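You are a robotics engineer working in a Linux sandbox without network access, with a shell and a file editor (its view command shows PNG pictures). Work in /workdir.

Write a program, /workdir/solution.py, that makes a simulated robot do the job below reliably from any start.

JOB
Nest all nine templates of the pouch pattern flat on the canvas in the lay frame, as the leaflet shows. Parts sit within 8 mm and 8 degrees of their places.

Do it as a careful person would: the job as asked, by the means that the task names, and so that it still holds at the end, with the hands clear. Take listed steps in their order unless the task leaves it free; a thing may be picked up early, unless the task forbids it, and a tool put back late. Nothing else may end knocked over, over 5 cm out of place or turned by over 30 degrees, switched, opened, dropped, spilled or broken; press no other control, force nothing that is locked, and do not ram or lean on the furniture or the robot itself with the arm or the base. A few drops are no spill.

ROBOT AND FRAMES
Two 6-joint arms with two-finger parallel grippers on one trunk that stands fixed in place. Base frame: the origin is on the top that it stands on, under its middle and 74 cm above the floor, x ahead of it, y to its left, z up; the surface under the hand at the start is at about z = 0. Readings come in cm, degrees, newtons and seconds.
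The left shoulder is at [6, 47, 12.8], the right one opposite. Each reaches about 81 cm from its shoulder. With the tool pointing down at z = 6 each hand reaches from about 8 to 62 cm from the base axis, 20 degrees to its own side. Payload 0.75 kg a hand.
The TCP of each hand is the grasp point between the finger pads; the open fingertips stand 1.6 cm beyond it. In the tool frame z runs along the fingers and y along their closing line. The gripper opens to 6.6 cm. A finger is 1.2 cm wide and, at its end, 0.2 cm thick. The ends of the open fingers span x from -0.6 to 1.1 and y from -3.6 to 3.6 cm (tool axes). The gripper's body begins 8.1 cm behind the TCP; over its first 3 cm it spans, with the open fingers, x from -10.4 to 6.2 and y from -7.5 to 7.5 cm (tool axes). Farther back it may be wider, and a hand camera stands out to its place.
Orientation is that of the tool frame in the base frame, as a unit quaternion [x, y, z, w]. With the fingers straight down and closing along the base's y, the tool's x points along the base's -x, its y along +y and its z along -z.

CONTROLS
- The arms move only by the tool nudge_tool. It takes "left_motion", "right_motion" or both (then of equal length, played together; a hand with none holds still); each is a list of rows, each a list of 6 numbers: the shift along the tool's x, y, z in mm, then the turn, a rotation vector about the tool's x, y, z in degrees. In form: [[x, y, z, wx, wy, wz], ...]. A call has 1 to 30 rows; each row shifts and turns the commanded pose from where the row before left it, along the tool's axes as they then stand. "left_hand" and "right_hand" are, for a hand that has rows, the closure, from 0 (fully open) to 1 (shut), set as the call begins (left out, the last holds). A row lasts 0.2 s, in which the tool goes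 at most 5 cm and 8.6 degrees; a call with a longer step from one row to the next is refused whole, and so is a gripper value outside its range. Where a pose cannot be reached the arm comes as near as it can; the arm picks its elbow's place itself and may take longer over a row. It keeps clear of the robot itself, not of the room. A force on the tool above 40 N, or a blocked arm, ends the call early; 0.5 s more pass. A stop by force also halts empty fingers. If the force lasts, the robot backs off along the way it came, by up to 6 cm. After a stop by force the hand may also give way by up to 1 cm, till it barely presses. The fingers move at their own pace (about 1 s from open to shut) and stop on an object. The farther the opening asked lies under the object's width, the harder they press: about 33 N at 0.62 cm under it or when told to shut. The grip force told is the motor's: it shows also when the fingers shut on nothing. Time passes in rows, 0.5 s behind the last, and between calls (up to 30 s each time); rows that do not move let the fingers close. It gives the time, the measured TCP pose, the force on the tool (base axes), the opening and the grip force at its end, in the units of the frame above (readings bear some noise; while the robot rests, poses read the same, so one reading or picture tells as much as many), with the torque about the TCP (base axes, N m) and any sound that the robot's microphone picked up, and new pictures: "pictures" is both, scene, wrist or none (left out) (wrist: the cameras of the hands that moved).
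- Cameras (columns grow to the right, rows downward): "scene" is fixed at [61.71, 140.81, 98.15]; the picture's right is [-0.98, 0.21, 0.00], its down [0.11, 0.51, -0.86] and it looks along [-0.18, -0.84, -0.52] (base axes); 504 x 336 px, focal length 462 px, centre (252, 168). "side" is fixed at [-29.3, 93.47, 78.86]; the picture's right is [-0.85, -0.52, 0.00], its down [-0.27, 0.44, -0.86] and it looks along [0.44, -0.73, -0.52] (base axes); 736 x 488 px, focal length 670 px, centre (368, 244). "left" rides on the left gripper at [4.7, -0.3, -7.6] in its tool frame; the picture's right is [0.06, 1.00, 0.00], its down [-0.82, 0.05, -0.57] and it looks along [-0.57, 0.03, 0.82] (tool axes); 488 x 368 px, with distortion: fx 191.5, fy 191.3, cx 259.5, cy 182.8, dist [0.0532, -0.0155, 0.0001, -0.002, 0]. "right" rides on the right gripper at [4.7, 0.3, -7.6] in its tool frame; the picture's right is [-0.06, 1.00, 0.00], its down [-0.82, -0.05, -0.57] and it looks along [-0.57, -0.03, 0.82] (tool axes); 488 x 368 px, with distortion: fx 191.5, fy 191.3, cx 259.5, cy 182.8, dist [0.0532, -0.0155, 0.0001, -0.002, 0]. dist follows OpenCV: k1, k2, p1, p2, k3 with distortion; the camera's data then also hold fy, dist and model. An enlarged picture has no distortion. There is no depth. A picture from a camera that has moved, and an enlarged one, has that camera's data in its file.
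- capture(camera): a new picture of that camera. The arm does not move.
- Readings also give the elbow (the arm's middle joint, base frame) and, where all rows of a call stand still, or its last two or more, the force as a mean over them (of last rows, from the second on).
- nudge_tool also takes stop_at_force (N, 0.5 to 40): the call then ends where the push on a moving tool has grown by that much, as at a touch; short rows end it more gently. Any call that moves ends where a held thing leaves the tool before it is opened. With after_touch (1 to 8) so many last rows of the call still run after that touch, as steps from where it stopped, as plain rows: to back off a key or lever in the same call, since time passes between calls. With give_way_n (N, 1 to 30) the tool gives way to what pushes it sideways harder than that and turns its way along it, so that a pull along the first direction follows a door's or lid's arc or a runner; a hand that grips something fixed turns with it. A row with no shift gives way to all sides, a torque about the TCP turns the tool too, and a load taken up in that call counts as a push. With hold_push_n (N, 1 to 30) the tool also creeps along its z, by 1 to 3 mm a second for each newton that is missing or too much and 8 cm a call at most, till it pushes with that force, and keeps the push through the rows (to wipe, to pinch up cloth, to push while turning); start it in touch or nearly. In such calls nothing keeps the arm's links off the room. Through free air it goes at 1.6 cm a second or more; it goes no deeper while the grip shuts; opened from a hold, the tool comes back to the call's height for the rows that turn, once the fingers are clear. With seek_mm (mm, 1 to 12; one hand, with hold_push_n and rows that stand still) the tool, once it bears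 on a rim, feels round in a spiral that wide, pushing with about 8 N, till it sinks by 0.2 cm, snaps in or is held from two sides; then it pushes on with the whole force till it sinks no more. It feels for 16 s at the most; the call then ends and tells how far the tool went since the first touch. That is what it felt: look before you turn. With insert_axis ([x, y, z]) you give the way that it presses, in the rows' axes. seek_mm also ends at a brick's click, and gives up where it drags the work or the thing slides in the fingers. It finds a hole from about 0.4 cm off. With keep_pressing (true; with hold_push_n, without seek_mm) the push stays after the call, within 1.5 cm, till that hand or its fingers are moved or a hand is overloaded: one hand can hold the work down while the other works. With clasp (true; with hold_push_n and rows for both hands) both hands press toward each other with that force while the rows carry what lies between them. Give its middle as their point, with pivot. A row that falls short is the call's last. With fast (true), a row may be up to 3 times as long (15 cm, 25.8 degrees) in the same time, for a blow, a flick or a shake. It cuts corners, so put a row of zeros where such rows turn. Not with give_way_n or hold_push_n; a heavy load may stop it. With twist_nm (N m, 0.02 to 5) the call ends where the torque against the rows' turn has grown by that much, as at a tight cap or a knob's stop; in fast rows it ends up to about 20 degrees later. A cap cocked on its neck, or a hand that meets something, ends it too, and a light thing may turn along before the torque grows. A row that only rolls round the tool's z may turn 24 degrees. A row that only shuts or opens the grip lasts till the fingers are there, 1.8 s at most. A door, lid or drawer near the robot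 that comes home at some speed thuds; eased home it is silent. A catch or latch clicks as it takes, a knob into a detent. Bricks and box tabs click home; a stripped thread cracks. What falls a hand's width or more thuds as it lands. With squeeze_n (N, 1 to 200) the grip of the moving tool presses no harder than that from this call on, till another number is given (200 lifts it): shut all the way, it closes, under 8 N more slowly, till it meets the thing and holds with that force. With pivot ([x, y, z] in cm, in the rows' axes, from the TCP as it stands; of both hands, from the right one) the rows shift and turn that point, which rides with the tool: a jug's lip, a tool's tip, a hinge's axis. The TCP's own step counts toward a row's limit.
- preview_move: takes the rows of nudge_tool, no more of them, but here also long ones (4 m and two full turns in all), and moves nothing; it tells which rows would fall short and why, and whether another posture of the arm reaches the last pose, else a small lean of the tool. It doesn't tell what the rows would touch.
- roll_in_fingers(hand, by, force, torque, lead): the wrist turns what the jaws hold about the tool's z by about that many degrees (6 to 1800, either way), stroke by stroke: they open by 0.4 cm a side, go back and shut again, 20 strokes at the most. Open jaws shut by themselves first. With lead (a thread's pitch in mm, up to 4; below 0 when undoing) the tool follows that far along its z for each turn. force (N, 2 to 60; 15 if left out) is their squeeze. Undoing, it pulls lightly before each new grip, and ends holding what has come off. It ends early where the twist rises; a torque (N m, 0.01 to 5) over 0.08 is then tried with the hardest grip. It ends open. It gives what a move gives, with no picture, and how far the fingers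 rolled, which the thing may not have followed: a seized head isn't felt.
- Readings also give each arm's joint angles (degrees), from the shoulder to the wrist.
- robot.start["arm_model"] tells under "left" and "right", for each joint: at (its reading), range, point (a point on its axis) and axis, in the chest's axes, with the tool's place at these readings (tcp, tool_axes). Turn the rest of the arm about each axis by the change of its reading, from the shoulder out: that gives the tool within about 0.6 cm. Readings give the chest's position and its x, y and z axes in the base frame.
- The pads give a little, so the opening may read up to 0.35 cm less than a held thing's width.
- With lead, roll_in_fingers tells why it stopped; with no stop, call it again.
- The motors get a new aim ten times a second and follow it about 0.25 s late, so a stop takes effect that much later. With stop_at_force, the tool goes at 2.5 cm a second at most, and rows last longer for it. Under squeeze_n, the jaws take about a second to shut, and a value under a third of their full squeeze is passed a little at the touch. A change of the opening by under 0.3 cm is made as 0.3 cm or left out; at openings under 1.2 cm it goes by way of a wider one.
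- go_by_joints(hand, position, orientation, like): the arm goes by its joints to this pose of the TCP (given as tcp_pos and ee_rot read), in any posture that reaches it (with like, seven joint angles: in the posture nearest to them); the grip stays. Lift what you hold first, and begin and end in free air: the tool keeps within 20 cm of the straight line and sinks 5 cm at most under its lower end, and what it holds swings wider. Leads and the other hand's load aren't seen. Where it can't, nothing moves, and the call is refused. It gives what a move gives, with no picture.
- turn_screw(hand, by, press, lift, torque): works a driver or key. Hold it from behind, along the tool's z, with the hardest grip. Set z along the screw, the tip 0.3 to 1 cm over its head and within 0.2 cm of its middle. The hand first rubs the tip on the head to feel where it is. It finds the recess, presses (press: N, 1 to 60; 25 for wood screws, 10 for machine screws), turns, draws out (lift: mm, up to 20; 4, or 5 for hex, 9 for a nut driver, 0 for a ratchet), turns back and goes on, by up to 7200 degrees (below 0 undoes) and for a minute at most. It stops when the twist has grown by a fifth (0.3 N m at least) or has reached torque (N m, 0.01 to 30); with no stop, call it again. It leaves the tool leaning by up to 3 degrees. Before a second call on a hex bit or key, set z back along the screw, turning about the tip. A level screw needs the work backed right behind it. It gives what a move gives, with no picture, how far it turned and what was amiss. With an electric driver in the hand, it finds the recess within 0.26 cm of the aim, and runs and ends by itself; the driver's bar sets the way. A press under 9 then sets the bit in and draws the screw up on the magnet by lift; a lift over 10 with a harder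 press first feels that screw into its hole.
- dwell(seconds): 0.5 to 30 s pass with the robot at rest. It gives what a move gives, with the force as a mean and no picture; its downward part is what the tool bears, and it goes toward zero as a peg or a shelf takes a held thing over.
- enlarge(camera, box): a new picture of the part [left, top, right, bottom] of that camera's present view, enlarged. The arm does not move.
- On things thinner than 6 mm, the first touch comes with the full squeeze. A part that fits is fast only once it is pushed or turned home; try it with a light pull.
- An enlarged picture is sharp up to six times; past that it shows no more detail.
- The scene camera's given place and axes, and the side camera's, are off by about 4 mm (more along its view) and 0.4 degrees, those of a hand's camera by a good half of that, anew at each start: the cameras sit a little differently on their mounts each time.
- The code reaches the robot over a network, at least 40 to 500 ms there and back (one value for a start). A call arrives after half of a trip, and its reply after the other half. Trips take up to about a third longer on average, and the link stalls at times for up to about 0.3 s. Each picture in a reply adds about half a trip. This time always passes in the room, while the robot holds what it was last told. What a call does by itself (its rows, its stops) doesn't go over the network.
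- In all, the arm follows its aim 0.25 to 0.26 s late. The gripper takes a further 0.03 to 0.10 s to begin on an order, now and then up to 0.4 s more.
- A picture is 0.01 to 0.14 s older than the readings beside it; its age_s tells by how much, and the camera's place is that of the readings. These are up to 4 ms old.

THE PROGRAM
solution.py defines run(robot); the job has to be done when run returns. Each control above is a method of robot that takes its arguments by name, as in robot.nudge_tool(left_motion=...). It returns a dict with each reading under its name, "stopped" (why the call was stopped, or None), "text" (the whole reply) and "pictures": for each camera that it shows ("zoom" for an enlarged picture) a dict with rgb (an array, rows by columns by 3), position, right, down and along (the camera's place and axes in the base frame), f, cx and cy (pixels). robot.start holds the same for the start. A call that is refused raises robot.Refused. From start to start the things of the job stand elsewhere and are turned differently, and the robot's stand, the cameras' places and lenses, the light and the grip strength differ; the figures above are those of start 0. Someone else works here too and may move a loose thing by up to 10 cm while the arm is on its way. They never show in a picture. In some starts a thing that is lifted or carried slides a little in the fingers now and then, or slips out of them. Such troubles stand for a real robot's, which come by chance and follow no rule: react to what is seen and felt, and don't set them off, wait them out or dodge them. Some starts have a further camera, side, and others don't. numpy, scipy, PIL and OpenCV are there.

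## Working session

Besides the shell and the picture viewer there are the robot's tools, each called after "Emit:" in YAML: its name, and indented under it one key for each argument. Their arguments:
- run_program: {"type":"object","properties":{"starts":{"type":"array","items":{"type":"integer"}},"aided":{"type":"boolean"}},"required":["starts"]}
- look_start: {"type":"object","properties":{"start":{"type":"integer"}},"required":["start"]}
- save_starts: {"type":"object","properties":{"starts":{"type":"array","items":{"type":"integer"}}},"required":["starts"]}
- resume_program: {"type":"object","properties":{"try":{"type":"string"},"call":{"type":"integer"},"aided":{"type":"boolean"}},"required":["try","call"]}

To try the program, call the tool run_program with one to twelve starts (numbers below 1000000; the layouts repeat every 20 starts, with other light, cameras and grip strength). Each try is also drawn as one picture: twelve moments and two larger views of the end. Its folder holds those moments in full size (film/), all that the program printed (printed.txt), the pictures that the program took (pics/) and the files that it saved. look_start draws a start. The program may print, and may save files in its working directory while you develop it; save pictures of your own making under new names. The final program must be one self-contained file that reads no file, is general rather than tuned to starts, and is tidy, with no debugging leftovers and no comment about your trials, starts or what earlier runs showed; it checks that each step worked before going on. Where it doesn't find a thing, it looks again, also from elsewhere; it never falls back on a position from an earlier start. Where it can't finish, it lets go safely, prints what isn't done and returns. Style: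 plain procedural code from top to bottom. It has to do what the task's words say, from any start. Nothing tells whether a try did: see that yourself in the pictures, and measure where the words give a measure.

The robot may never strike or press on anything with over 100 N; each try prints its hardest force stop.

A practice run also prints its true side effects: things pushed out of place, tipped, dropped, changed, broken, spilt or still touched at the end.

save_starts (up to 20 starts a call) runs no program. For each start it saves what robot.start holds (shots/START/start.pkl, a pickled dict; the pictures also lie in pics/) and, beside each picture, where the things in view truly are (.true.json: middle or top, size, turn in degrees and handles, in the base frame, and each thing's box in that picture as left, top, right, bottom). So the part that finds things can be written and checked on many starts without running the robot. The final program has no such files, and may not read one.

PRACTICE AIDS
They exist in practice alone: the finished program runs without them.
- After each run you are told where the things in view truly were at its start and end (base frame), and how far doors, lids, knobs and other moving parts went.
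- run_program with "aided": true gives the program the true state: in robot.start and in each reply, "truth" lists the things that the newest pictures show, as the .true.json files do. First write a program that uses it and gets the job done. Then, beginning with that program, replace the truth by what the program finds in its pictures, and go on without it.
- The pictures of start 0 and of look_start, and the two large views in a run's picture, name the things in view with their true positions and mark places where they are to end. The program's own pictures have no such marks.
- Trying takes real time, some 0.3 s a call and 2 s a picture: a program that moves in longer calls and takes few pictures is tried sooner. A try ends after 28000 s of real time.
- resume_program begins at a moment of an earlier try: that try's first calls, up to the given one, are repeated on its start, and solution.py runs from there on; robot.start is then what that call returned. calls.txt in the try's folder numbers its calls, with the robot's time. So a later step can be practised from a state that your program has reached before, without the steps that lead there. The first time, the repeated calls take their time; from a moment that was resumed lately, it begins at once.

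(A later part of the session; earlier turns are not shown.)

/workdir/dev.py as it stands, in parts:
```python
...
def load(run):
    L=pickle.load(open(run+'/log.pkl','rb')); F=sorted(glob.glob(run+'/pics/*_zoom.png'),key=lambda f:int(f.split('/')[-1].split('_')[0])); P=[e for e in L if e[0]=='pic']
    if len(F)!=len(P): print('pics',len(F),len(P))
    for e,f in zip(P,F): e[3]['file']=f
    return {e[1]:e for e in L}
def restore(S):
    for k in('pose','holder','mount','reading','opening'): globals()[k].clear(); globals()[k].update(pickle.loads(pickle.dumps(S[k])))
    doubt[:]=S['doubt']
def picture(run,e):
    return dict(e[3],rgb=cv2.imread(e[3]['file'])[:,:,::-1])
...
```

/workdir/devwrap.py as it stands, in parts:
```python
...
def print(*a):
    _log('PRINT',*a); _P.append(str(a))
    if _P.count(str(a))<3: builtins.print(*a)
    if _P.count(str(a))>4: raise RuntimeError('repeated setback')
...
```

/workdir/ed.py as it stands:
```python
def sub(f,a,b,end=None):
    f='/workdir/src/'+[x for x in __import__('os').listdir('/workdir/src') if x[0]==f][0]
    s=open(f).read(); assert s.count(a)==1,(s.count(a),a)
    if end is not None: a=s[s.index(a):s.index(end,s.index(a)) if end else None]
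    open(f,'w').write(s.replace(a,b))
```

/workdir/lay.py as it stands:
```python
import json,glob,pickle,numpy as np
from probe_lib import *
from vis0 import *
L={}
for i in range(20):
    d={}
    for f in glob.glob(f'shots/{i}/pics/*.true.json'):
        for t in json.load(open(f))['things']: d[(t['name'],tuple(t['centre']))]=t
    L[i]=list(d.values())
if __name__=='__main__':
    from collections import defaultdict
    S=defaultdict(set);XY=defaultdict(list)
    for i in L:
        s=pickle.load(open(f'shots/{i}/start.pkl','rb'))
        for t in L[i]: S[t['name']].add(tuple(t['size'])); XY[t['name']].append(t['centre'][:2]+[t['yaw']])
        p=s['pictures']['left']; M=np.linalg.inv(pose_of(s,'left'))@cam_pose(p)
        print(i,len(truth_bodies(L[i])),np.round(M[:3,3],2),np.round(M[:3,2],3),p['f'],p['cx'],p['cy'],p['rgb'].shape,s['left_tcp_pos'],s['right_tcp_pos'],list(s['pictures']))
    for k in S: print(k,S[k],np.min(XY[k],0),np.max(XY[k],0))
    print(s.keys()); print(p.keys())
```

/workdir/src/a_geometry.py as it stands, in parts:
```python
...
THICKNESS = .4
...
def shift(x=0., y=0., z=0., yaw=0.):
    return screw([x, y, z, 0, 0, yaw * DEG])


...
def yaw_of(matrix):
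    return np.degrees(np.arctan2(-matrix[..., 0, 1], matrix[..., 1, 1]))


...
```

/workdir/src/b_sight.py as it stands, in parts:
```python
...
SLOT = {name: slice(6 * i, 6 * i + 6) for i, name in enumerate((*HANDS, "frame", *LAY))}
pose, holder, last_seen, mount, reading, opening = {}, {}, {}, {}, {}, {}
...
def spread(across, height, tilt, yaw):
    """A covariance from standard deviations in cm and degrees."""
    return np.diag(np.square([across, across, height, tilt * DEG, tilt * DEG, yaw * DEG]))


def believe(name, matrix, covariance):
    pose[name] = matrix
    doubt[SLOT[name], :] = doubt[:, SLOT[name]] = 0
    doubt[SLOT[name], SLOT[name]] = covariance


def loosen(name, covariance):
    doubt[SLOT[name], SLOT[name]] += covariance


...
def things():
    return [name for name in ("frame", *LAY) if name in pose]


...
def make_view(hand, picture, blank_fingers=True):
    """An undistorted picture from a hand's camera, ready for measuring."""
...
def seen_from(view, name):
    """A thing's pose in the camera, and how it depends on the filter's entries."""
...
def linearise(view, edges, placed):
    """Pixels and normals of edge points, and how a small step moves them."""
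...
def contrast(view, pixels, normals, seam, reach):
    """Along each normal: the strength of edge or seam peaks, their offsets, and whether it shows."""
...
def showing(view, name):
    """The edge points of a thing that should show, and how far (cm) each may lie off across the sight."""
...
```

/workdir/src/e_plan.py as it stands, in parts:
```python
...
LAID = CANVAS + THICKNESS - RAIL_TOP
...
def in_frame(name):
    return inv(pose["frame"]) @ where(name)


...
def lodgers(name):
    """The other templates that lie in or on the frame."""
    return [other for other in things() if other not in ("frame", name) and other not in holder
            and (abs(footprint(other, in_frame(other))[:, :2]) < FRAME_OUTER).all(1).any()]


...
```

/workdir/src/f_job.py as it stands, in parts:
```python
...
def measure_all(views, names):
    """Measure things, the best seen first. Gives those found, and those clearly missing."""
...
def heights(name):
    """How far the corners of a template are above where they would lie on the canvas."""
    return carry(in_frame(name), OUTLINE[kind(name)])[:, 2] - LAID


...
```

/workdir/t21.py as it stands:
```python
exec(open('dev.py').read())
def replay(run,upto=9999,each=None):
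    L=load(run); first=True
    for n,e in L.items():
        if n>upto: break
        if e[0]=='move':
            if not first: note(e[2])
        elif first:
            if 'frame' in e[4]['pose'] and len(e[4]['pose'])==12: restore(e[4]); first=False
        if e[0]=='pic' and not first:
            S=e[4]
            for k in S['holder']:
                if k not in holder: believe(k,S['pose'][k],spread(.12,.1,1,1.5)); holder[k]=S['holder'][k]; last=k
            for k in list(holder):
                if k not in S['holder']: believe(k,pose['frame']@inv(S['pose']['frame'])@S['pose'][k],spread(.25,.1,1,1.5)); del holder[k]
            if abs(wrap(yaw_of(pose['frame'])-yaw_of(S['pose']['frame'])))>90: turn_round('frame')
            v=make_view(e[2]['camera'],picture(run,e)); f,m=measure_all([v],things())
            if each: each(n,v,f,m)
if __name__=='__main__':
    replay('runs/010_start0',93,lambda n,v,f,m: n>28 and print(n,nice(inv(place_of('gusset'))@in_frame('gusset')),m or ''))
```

```bash
cd /workdir; sed -n '/PICK/,$p' runs/011_start0/trace.txt | grep -v settle | head -52 | cut -c1-140; echo; grep -E 'PICK|LAID|STOP|FORGET|PRINT' runs/011_start1/trace.txt | head -22 | cut -c1-330
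```

```text
15 36s PICK left gusset pitch 24 head 100
18 44s   look l d [-0.15 -0.17  0.08  0.3  -0.39  0.17] gu99 fr76 fl100 fa99 po100
20 47s   look l d [-0.09  0.03 -0.01  0.04  0.31 -0.01] gu100 fa91 fl100
23 50s   look l d [-0.02 -0.02 -0.04  0.02 -0.24  0.03] gu98 fl100
24 52s   held 1.64
24 52s LOWER gusset 
27 60s   look l d [-0.    0.06  0.02  0.21  0.08 -0.09] gu84 fr100
32 66s   look l d [-0.6  -0.32 -0.51  1.03 -0.38  0.33] gu98 gu98 fr100 fr64
32 66s   bring z1.00 off 0.69 [ 0.15  0.35  0.68  0.3  -0.62 -0.93] gap 0.44 h 1.55 1.81
35 67s   look l d [-0.02 -0.23 -0.1  -0.9   0.62 -0.35] gu99 gu99 fr55 fr75
35 67s   bring z1.00 off 0.45 [ 0.37 -0.08  0.13 -0.79  0.4   0.49] gap 0.95 h 1.02 1.23
38 69s   look l d [-0.01 -0.09  0.   -0.32  0.16 -0.16] gu100 gu99 fr71 fr47
38 69s   bring z1.00 off 0.18 [ 0.09  0.09 -0.   -0.18  0.16  0.32] gap 0.82 h 0.96 1.03
44 74s   look l d [ 0.01 -0.07  0.01 -0.12  0.09 -0.12] gu99 gu100 fr63 fr58
44 74s   bring z0.12 off 0.60 [-0.07  0.26  0.74  0.14 -0.06  0.08] gap 0.70 h 0.84 0.87
47 76s   look l d [ 0.08 -0.06 -0.06 -0.28  0.19 -0.24] gu100 gu100 fr65 fr50
47 76s   bring z1.00 off 0.29 [ 0.12 -0.15 -0.14 -0.31 -0.16  0.36] gap 1.06 h 0.82 0.90
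53 82s   look l d [-0.06  0.01 -0.2   0.49 -0.29  0.13] gu98 gu100 fr67 fr55
53 82s   bring z0.12 off 0.68 [-0.1   0.03  0.88  0.44 -0.27 -0.51] gap 0.84 h 0.94 1.07
56 83s   look l d [ 0.04 -0.2  -0.09  0.16 -0.11  0.17] gu100 gu100 fr63 fr78
56 83s   bring z1.00 off 0.19 [ 0.1  -0.05  0.08  0.28 -0.27 -0.34] gap 0.96 h 1.02 1.14
62 89s   look l d [-0.06 -0.11 -0.03  0.18 -0.13  0.31] gu98 gu100 fr88 fr44
62 89s   bring z0.12 off 0.77 [-0.04  0.29  0.94  0.85 -0.14 -0.52] gap 0.58 h 1.01 1.12
65 90s   look l d [ 0.05 -0.12 -0.05  0.04 -0.13  0.36] gu100 gu99 fr87 fr72
65 90s   bring z1.00 off 0.29 [ 0.16 -0.1   0.14  0.19 -0.12 -0.51] gap 0.97 h 1.11 1.17
71 96s   look l d [-0.01 -0.04  0.01  0.06 -0.    0.  ] gu98 gu100 fr80 fr50
71 96s   bring z0.12 off 0.77 [ 0.03  0.31  0.96  0.65 -0.19 -0.1 ] gap 0.64 h 1.03 1.14
75 100s   look l d [-0.02 -0.04 -0.01 -0.11 -0.03 -0.01] gu97 gu100 fr88 fr65
75 100s   bring z1.00 off 0.22 [ 0.13  0.12  0.13  0.29 -0.25  0.01] gap 0.86 h 1.07 1.19
81 106s   look l d [-0.04  0.02  0.01  0.03 -0.03  0.16] gu99 gu100 fr81 fr71
81 106s   bring z0.12 off 0.82 [ 0.07  0.37  0.99  0.86 -0.13 -0.25] gap 0.56 h 1.06 1.16
84 108s   look l d [-0.    0.01  0.01  0.01  0.08 -0.01] gu99 gu100 fr84 fr53
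84 108s   bring z1.00 off 0.16 [ 0.08  0.    0.12  0.16 -0.24  0.37] gap 0.90 h 1.06 1.17
90 114s   look l d [-0.04 -0.02  0.03  0.   -0.13  0.1 ] gu100 gu100 fr85 fr88
90 114s   bring z0.12 off 0.84 [ 0.08  0.37  1.    0.52 -0.15  0.14] gap 0.58 h 1.07 1.16
93 116s   look l d [ 0.01 -0.03 -0.01 -0.    0.04 -0.04] gu99 gu100 fr84 fr69
93 116s   bring z1.00 off 0.19 [ 0.13  0.02  0.12  0.04 -0.24  0.24] gap 0.91 h 1.07 1.17
99 122s   look l d [ 0.   -0.02  0.    0.06  0.01  0.02] gu99 gu100 fr88 fr54
99 122s   bring z0.12 off 0.93 [ 0.07  0.41  0.97  0.66 -0.34  0.71] gap 0.42 h 1.00 1.18
102 123s   look l d [-0.02  0.02  0.01 -0.09 -0.06  0.07] gu95 gu100 fr88 fr75
102 123s   bring z1.00 off 0.21 [ 0.09  0.1   0.13 -0.13 -0.26  0.14] gap 0.84 h 1.08 1.19
108 130s   look l d [-0.08  0.03  0.05  0.05 -0.03 -0.05] gu97 gu100 fr96 fr82
108 130s   bring z0.12 off 0.79 [ 0.04  0.39  0.95  0.71 -0.13 -0.18] gap 0.54 h 1.02 1.12
108 130s PRINT the gusset did not go down
108 130s LOWER gusset 
111 134s   look l d [ 0.03 -0.08 -0.01  0.12 -0.12 -0.24] gu83 fr80
117 140s   look l d [-0.06  0.02 -0.04  0.14 -0.09 -0.13] gu98 gu100 fr76
117 140s   bring z1.00 off 0.58 [-0.2   0.04  0.48  0.17  0.98 -1.01] gap 0.74 h 1.27 1.69
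123 146s   look l d [ 0.01  0.01  0.01 -0.01  0.02  0.03] gu100 gu99 fr94
123 146s   bring z1.00 off 0.59 [-0.16  0.07  0.49  0.58  1.01 -1.02] gap 0.71 h 1.26 1.71
129 151s   look l d [ 0.    0.01  0.01 -0.    0.02 -0.01] gu100 gu100 fr88
129 151s   bring z1.00 off 0.54 [-0.17  0.05  0.5   0.42  0.95 -0.53] gap 0.82 h 1.29 1.71

15 38s PICK left gusset pitch 8 head 90
42 79s   LAID gusset [-0.05 -0.08  0.11  0.08  0.27  0.02]
42 79s PICK right tab pitch -8 head 100
75 140s   LAID tab [ 0.08 -0.05  0.09  0.17 -0.19  0.37]
75 140s PICK right side 1 pitch 24 head -130
108 186s   LAID side 1 [ 0.1  -0.06  0.03  0.08  0.08  0.31]
108 186s PICK left face pitch 0 head 10
138 249s   LAID face [-0.06  0.07  0.06 -0.51  0.15  0.33]
138 249s PICK right side 2 pitch 0 head 100
168 305s   LAID side 2 [ 0.05  0.    0.03 -0.35 -0.28  0.33]
168 305s PICK right body pitch 0 head -110
192 342s   LAID body [-0.04  0.12  0.13  1.2  -0.06  0.36]
192 342s PICK left pocket pitch -8 head -50
196 352s STOP t: 352.5; left_tcp_pos: [20.69, 43.64, 9.35]; left_ee_rot: [0.631, 0.772, 0.043, -0.06]; left_contact_force: [0.6, 1.1, 2.1]; left_ft_torque: [-0.03, 0.06, -0.05]; left_opening: 3.85; left_finger_force: 0.1; left_joint angles: [21.9, -31.6, 0.0, 146.0, -7.2, 70.9, -53.9]; left_elbow: [-3.9, 51.0, 41.51]; lef
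198 355s PRINT the left hand was stopped
198 355s PICK left pocket pitch -8 head -50
201 359s STOP t: 358.8; left_tcp_pos: [21.02, 43.63, 8.41]; left_ee_rot: [0.63, 0.773, 0.046, -0.059]; left_contact_force: [1.7, 1.3, 2.3]; left_ft_torque: [0.03, 0.06, -0.04]; left_opening: 3.85; left_finger_force: 0.1; left_joint angles: [21.8, -30.0, 0.0, 146.9, -7.7, 68.2, -53.5]; left_elbow: [-3.09, 50.7, 41.81]; lef
203 361s PRINT the left hand was stopped
203 361s PICK left pocket pitch -8 head -50
206 365s STOP t: 365.1; left_tcp_pos: [20.95, 43.66, 8.7]; left_ee_rot: [0.628, 0.774, 0.046, -0.058]; left_contact_force: [1.1, 0.8, 2.0]; left_ft_torque: [0.02, 0.08, -0.03]; left_opening: 3.85; left_finger_force: 0.1; left_joint angles: [21.7, -30.6, 0.0, 146.7, -7.5, 68.9, -53.4]; left_elbow: [-3.41, 50.8, 41.69]; lef
208 368s PRINT the left hand was stopped
208 368s PICK left pocket pitch -8 head -50
```

```bash
cd /workdir; grep -E 'PICK|LAID|STOP|FORGET|PRINT|aside' runs/011_start2/trace.txt | head -36 | cut -c1-130; echo; grep -E 'PICK|LAID|STOP|FORGET|PRINT|aside' runs/011_start5/trace.txt | head -24 | cut -c1-200
```

```text
15 40s PICK left gusset pitch -8 head -90
45 86s   LAID gusset [ 0.08 -0.03  0.02  0.07 -0.27 -0.1 ]
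45 86s PICK right tab pitch -15 head -80
77 139s   LAID tab [ 0.03  0.03 -0.04 -0.04 -0.17  0.32]
77 139s PICK right side 1 pitch 8 head 40
86 157s LOWER side 1 aside
107 187s   LAID side 1 [-0.04  0.54  0.09 -0.23  0.17 -0.89]
107 187s PICK left side 1 pitch 0 head -40
134 232s   LAID side 1 [ 0.02 -0.02  0.08 -0.23  0.66  0.06]
134 232s PICK left face pitch 0 head 0
175 294s   LAID face [ 0.01  0.03  0.12 -0.17  0.44  0.14]
175 294s PICK right side 2 pitch 0 head 40
180 305s FORGET side 2
180 305s PRINT the side 2 is not where it was
183 311s PICK right side 2 pitch -8 head 60
212 354s   LAID side 2 [ 0.03 -0.02  0.06  0.35  0.37 -0.13]
212 354s PICK right body pitch 16 head 160
244 392s   LAID body [ 0.05 -0.08  0.09 -0.25 -0.24  0.2 ]
244 392s PICK left pocket pitch -8 head 170
292 467s   LAID pocket [-0.13  0.03  0.11 -0.15  0.5   0.31]
292 467s PICK right sole pitch -15 head 10
327 534s   LAID sole [-0.04 -0.09  0.15 -0.12  0.65 -0.  ]
327 534s PICK left gusset pitch 8 head 90
344 566s   LAID gusset [-0.04 -0.04  0.11  0.26  0.14  0.02]
344 566s PICK right tab pitch -15 head 0
362 600s PRINT there is no room for the tab
365 604s PRINT there is no room for the tab
368 607s PRINT there is no room for the tab
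371 610s PRINT there is no room for the tab
374 613s PRINT there is no room for the tab

15 39s PICK left gusset pitch 16 head 100
51 106s   LAID gusset [ 0.13 -0.16  0.2  -0.49  0.14  0.03]
51 106s PICK right tab pitch -8 head 0
82 163s   LAID tab [-0.18 -0.    0.11  0.03 -0.12  0.03]
82 163s PICK left tab pitch 0 head -140
106 208s   LAID tab [ 0.04 -0.02  0.1  -0.09 -0.32  0.26]
106 208s PICK right gusset pitch 8 head -80
206 322s PRINT the gusset did not go down
316 445s PRINT the gusset did not go down
379 519s PRINT the gusset did not go down
412 562s PRINT the gusset does not show in the fingers
427 582s PRINT the gusset does not show in the fingers
477 640s PRINT the gusset does not show in the fingers
564 737s PRINT the gusset does not show in the fingers
574 751s STOP t: 750.8; left_tcp_pos: [35.12, 42.57, 27.23]; left_ee_rot: [0.504, 0.863, -0.002, 0.013]; left_contact_force: [-0.5, -0.3, 0.0]; left_ft_torque: [-0.01, 0.01, 0.04]; left_opening: 6.6; 
576 753s PRINT the right hand was stopped
578 757s FORGET gusset
579 757s PRINT the gusset is not where it was
581 762s PICK right gusset pitch 8 head -80
583 766s FORGET tab
605 794s   LAID gusset [ 0.15 -0.05  0.1  -0.12 -0.53  0.04]
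607 797s PICK right gusset pitch 8 head -100
625 825s   LAID gusset [ 0.05 -0.08  0.08  0.32 -0.76  0.14]
625 825s PICK right gusset pitch 0 head -90
```

```bash
cd /workdir; sed -n '/PICK left face/,/PICK left pocket/p' runs/011_start1/trace.txt | cut -c1-130 | cut -d' ' -f1,3- | head -70; python - <<'E'
import pickle
S=pickle.load(open('runs/011_start1/log.pkl','rb'))
print([e[2]['stopped'] for e in S if e[0]=='move' and e[1]==196])
S=pickle.load(open('runs/011_start5/log.pkl','rb'))
print([(e[1],e[2]['stopped']) for e in S if e[0]=='move' and 572<e[1]<576])
E
sed -n '194,198p' runs/011_start1/calls.txt; grep -B3 -A1 STOP runs/011_start5/trace.txt | cut -c1-150 | head
```

```text
108 PICK left face pitch 0 head 10
112   look l d [-0.08  0.22 -0.03  0.07  0.54 -0.15] fa100 fl100
113   settle 1 0.10/0.20
114   look l d [-0.01  0.03 -0.   -0.14 -0.03 -0.15] fa100 fl100
115   settle 1 0.07/0.11
116   look l d [-0.03  0.01 -0.01 -0.05 -0.   -0.04] fa100
117   held 1.65
117 LOWER face 
122   look l d [ 0.05 -0.32  0.04 -0.08 -0.57  0.46] fa88 fr100 gu63 si1100 ta100
123   settle 1 0.07/0.20
125   look l d [-0.01  0.03 -0.01 -0.14  0.05  0.05] gu100 fa100 fa100 fr100 fr100
125   bring z1.00 off 0.09 [ 0.01  0.04 -0.09 -0.05  0.01  0.15] gap 0.91 h 0.91 0.92
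126   settle 1 0.11/0.15
128   look l d [ 0.   -0.03  0.02  0.09  0.03  0.09] gu100 fa100 fa100 fr100 fr100
128   bring z0.12 off 0.08 [-0.02  0.03  0.07  0.11  0.12 -0.05] gap 0.94 h 0.18 0.21
128 SLIDE face
132   settle 4 0.09/0.11
134   look l d [-0.09 -0.   -0.02 -0.18 -0.02  0.04] gu100 fa100 fa100 si1100 fr100
134   bring z0.06 off 0.12 [ 0.05  0.02  0.12  0.1   0.15 -0.13] gap 0.07 h 0.16 0.20
136 search [32.9   4.14 15.  ]
138   look l d [ 0.14  0.01 -0.05  0.34  0.01 -0.34] fr100 fa100 gu99 si1100 ta100
138   LAID face [-0.06  0.07  0.06 -0.51  0.15  0.33]
138 PICK right side 2 pitch 0 head 100
142   look r d [ 0.2  -0.1  -0.12 -1.79  0.19 -0.29] si2100 so100 bo100
143   settle 1 0.06/0.20
144   look r d [-0.05 -0.07  0.01  0.04  0.23 -0.35] si2100 so100
146   settle 2 0.07/0.11
147   look r d [ 0.05 -0.05  0.01 -0.02 -0.02 -0.09] si2100 so100
148   held 1.68
148 LOWER side 2 
153   look r d [-0.34  0.13  0.04  2.19  0.2   0.81] si286 fa100 fr100 ta100 gu100
154   settle 1 0.08/0.20
156   look r d [-0.05 -0.    0.    0.01  0.29 -0.08] si2100 si2100 fa100 fr89 ta100
156   bring z1.00 off 0.11 [-0.05  0.07 -0.05 -0.41 -0.22  0.07] gap 0.94 h 0.91 0.99
157   settle 1 0.13/0.14
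159   look r d [ 0.01  0.01  0.   -0.11 -0.09 -0.1 ] si2100 si2100 fr100 ta100 fa100
159   bring z0.12 off 0.14 [-0.14  0.   -0.03  0.03  0.2   0.07] gap 0.86 h 0.08 0.10
159 SLIDE side 2
162   settle 3 0.06/0.10
164   look r d [ 0.02 -0.02 -0.04 -0.03 -0.   -0.1 ] si2100 si2100 gu100 ta100 fr96 ta100
164   bring z0.06 off 0.07 [ 0.04  0.02 -0.02  0.26  0.25  0.12] gap 0.04 h 0.01 0.07
166 search [18.13  1.14 15.  ]
168   look r d [ 0.01 -0.01 -0.07 -0.1  -0.1   0.07] fr100 gu100 si2100 ta100 fa100 si1100
168   LAID side 2 [ 0.05  0.    0.03 -0.35 -0.28  0.33]
168 PICK right body pitch 0 head -110
170   look r d [ 0.23 -0.13  0.15 -1.37  0.65  0.13] bo100 fr79 so100
171   settle 1 0.18/0.20
172   look r d [-0.02 -0.06  0.   -0.28 -0.24 -0.15] bo100 so100
173   settle 1 0.05/0.11
174   look r d [-0.01 -0.01 -0.02 -0.02 -0.04 -0.07] bo99
175   held 1.65
175 LOWER body 
178   look r d [-0.22  0.33 -0.02  1.81 -0.98  0.16] bo85 gu99 fr100 fa100 si2100 si195
179   settle 1 0.18/0.20
181   look r d [ 0.07 -0.02  0.   -0.1   0.05  0.07] fa100 bo100 si2100 gu100 bo100 fr100
181   bring z1.00 off 0.24 [ 0.    0.14 -0.2   0.13 -0.4  -0.18] gap 0.64 h 0.74 0.84
183   settle 2 0.09/0.15
185   look r d [-0.07 -0.01  0.01 -0.01 -0.28 -0.05] bo100 fa100 si2100 bo100 gu100 fr100
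185   bring z0.12 off 0.09 [-0.07 -0.   -0.07  0.08  0.02  0.07] gap 0.65 h 0.04 0.06
185 SLIDE body
186   settle 1 0.07/0.11
188   look r d [ 0.08  0.01 -0.02  0.1   0.33 -0.15] gu100 si2100 fa100 bo100 bo100 fr100
188   bring z0.06 off 0.14 [-0.03  0.09  0.06  0.34  0.07  0.35] gap -0.07 h 0.09 0.15
190 search [24.27  2.35 15.  ]
192   look r d [ 0.03 -0.14  0.01 -0.22  0.28  0.2 ] fr100 gu99 bo100 fa100 ta100 si2100 si1100
192   LAID body [-0.04  0.12  0.13  1.2  -0.06  0.36]
192 PICK left pocket pitch -8 head -50
[None]
[(574, 'stopped in row 3 (right hand): the held thing left the tool; the commanded pose is now the measured one'), (575, None)]
194 350.9 s nudge_tool
195 351.0 s enlarge
196 352.5 s nudge_tool
197 354.1 s nudge_tool
198 354.9 s go_by_joints
571 749s   settle 4 0.15/0.12
573 749s   look r d [-0.02  0.01  0.02  0.03 -0.39 -0.21] gu78 gu74 fr100 fr76
573 749s   bring z1.00 off 0.30 [-0.06 -0.14 -0.03 -1.24 -1.22  0.27] gap 0.28 h 0.69 1.26
574 751s STOP t: 750.8; left_tcp_pos: [35.12, 42.57, 27.23]; left_ee_rot: [0.504, 0.863, -0.002, 0.013]; left_contact_force: [-0.5, -0.3, 0.0]; left_f
576 753s PRINT the right hand was stopped
```

```bash
cd /workdir; cat > t22.py <<'E'
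exec(open('dev.py').read())
R=[]
for run,upto in (('runs/011_start1',192),('runs/011_start2',327),('runs/011_start5',106)):
    L=load(run)
    for n,e in L.items():
        if e[0]!='pic' or n>upto or 'frame' not in e[4]['pose']: continue
        restore(e[4]); h=e[2]['camera']
        laid=[k for k in lodgers('') if abs(heights(k)).max()<.5]
        if not laid: continue
        for k in laid:
            M=in_frame(k); believe(k,pose['frame']@shift(M[0,3],M[1,3],LAID+.05,yaw_of(M)),spread(.06,.05,.03,.4))
        loosen(h,spread(.03,.03,.2,.2))
        v=make_view(h,picture(run,e)); f,m=measure_all([v],things()); rows=[]
        for k in ['frame']+laid:
            if k not in f: continue
            if k!='frame': M=in_frame(k); pose[k]=pose['frame']@shift(M[0,3],M[1,3],LAID+.05,yaw_of(M))
            ed,sl=showing(v,k)
            if len(ed)<12: continue
            mer=ed[:,2].copy(); ed[:,2]=0
            g,J=seen_from(v,k); px,nr,slope=linearise(v,ed,g); st,off,sh=contrast(v,px,nr,ed[:,6]>0,3)
            b=np.argmax(st*np.exp(-.5*(np.arange(-3,4)*.5)**2),1); r=np.arange(len(b)); ok=(st[r,b]>.3)&sh
            sight=inv(g)[:3,3]-ed[:,:3]; out=np.cross(ed[:,3:6],(0,0,1)); fac=(sight*out).sum(1)/sight[:,2]
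            rows.append(dict(k=k,ed=ed[ok],slope=slope[ok],cam=(slope@J[:,SLOT[h]])[ok],off=off[r,b][ok],st=st[r,b][ok],fac=fac[ok],lat=(slope[:,:3]*out).sum(1)[ok],mer=mer[ok]))
        if len(rows)>=2 and rows[0]['k']=='frame': R.append((run,n,rows))
pickle.dump(R,open('tmp/res.pkl','wb')); print(len(R))
E
python t22.py; cat > t23.py <<'E'
exec(open('dev.py').read())
R=pickle.load(open('tmp/res.pkl','rb'))
names=None
def feats(r):
    fr=r['k']=='frame'; seam=r['ed'][:,6]>0; side=r['ed'][:,7]; f=r['fac']; z=r['slope'][:,2]; lat=r['lat']; F={}
    px=np.abs(z)*THICKNESS
    for nm,m in (('in',fr&(side>=4)),('out',fr&(side<4))):
        for b,(lo,hi) in enumerate(((-9,-1),(-1,-.3),(-.3,.3),(.3,1),(1,9))): F[f'{nm}{b}']=lat*(m&(f>=lo)&(f<hi))
    F['frz']=z*fr; F['shortz']=z*(fr&(side%2==1))
    e=~seam&(not fr)
    F['back']=lat*(e&(f<=0)); F['seam']=lat*seam
    for b,(lo,hi) in enumerate(((0,1),(1,2),(2,3),(3,4.5),(4.5,99))): F[f'flank{b}']=z*(e&(f>0)&(px>=lo)&(px<hi))
    F['flanklat']=lat*(e&(f>0))
    F['bleed']=1.*e*np.sign(lat); F['frbleed']=1.*fr*np.sign(lat)
    return list(F),np.column_stack(list(F.values()))
for sel in ('start1','start2','start5',''):
    th=None
    for it in range(3):
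        H=0;g=0;res=[]
        for run,n,rows in R:
            if not run.endswith(sel): continue
            A=[];y=[];G=[];N=6+3*len(rows)
            for i,r in enumerate(rows):
                a=np.zeros((len(r['off']),N)); a[:,:6]=r['cam']
                if i: a[:,6+3*i:9+3*i]=r['slope'][:,[0,1,5]]
                names,F=feats(r); A.append(a);y.append(r['off']);G.append(F)
            A=np.vstack(A);y=np.concatenate(y);G=np.vstack(G); w=np.ones(len(y)); y0=y if th is None else y-G@th
            P=np.diag(1/np.array([.3]*3+[.02]*3+[.1,.1,.01]*len(rows))**2)
            for k in range(3):
                x=np.linalg.solve(A.T@(A*w[:,None])+P,A.T@(w*y0)); e=y0-A@x; w=1/(1+(e/1.)**2)**2
            K=np.linalg.inv(A.T@(A*w[:,None])+P); AG=A.T@(G*w[:,None])
            H=H+G.T@(G*w[:,None])-AG.T@K@AG; g=g+G.T@(w*y)-AG.T@K@(A.T@(w*y)); res.append(e)
        th=np.linalg.solve(H+np.diag([1/.5**2 if 'bleed' in n else 1/.1**2 for n in names]),g)
    print(sel,' '.join(f'{n}:{t:.2f}' for n,t in zip(names,th)),'mad',np.median(abs(np.concatenate(res)))*1.48)
E
python t23.py
```

```text
83
start1 in0:0.00 in1:-0.03 in2:-0.02 in3:-0.01 in4:0.02 out0:0.02 out1:-0.01 out2:-0.05 out3:0.00 out4:0.00 frz:-0.04 shortz:-0.01 back:-0.00 seam:0.00 flank0:-0.09 flank1:-0.06 flank2:0.07 flank3:-0.03 flank4:-0.05 flanklat:0.01 bleed:-0.42 frbleed:0.00 mad 0.2135708101117912
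start2 in0:0.03 in1:0.01 in2:0.03 in3:0.04 in4:0.11 out0:0.01 out1:-0.03 out2:-0.02 out3:-0.01 out4:0.09 frz:0.00 shortz:-0.02 back:-0.02 seam:-0.00 flank0:-0.06 flank1:-0.00 flank2:0.01 flank3:0.00 flank4:-0.04 flanklat:0.01 bleed:-0.21 frbleed:-0.16 mad 0.24556567018157238
start5 in0:0.00 in1:-0.03 in2:-0.03 in3:0.04 in4:0.04 out0:0.07 out1:-0.06 out2:-0.02 out3:-0.04 out4:0.00 frz:-0.03 shortz:-0.00 back:-0.00 seam:0.00 flank0:-0.01 flank1:-0.05 flank2:-0.04 flank3:-0.01 flank4:-0.00 flanklat:0.01 bleed:-0.27 frbleed:0.03 mad 0.17735193818119294
 in0:0.02 in1:-0.04 in2:0.02 in3:0.05 in4:0.12 out0:-0.02 out1:-0.05 out2:-0.02 out3:0.01 out4:0.10 frz:0.02 shortz:-0.02 back:-0.01 seam:-0.00 flank0:-0.10 flank1:-0.03 flank2:-0.00 flank3:-0.01 flank4:-0.04 flanklat:0.01 bleed:-0.27 frbleed:-0.12 mad 0.24091373458862642
```

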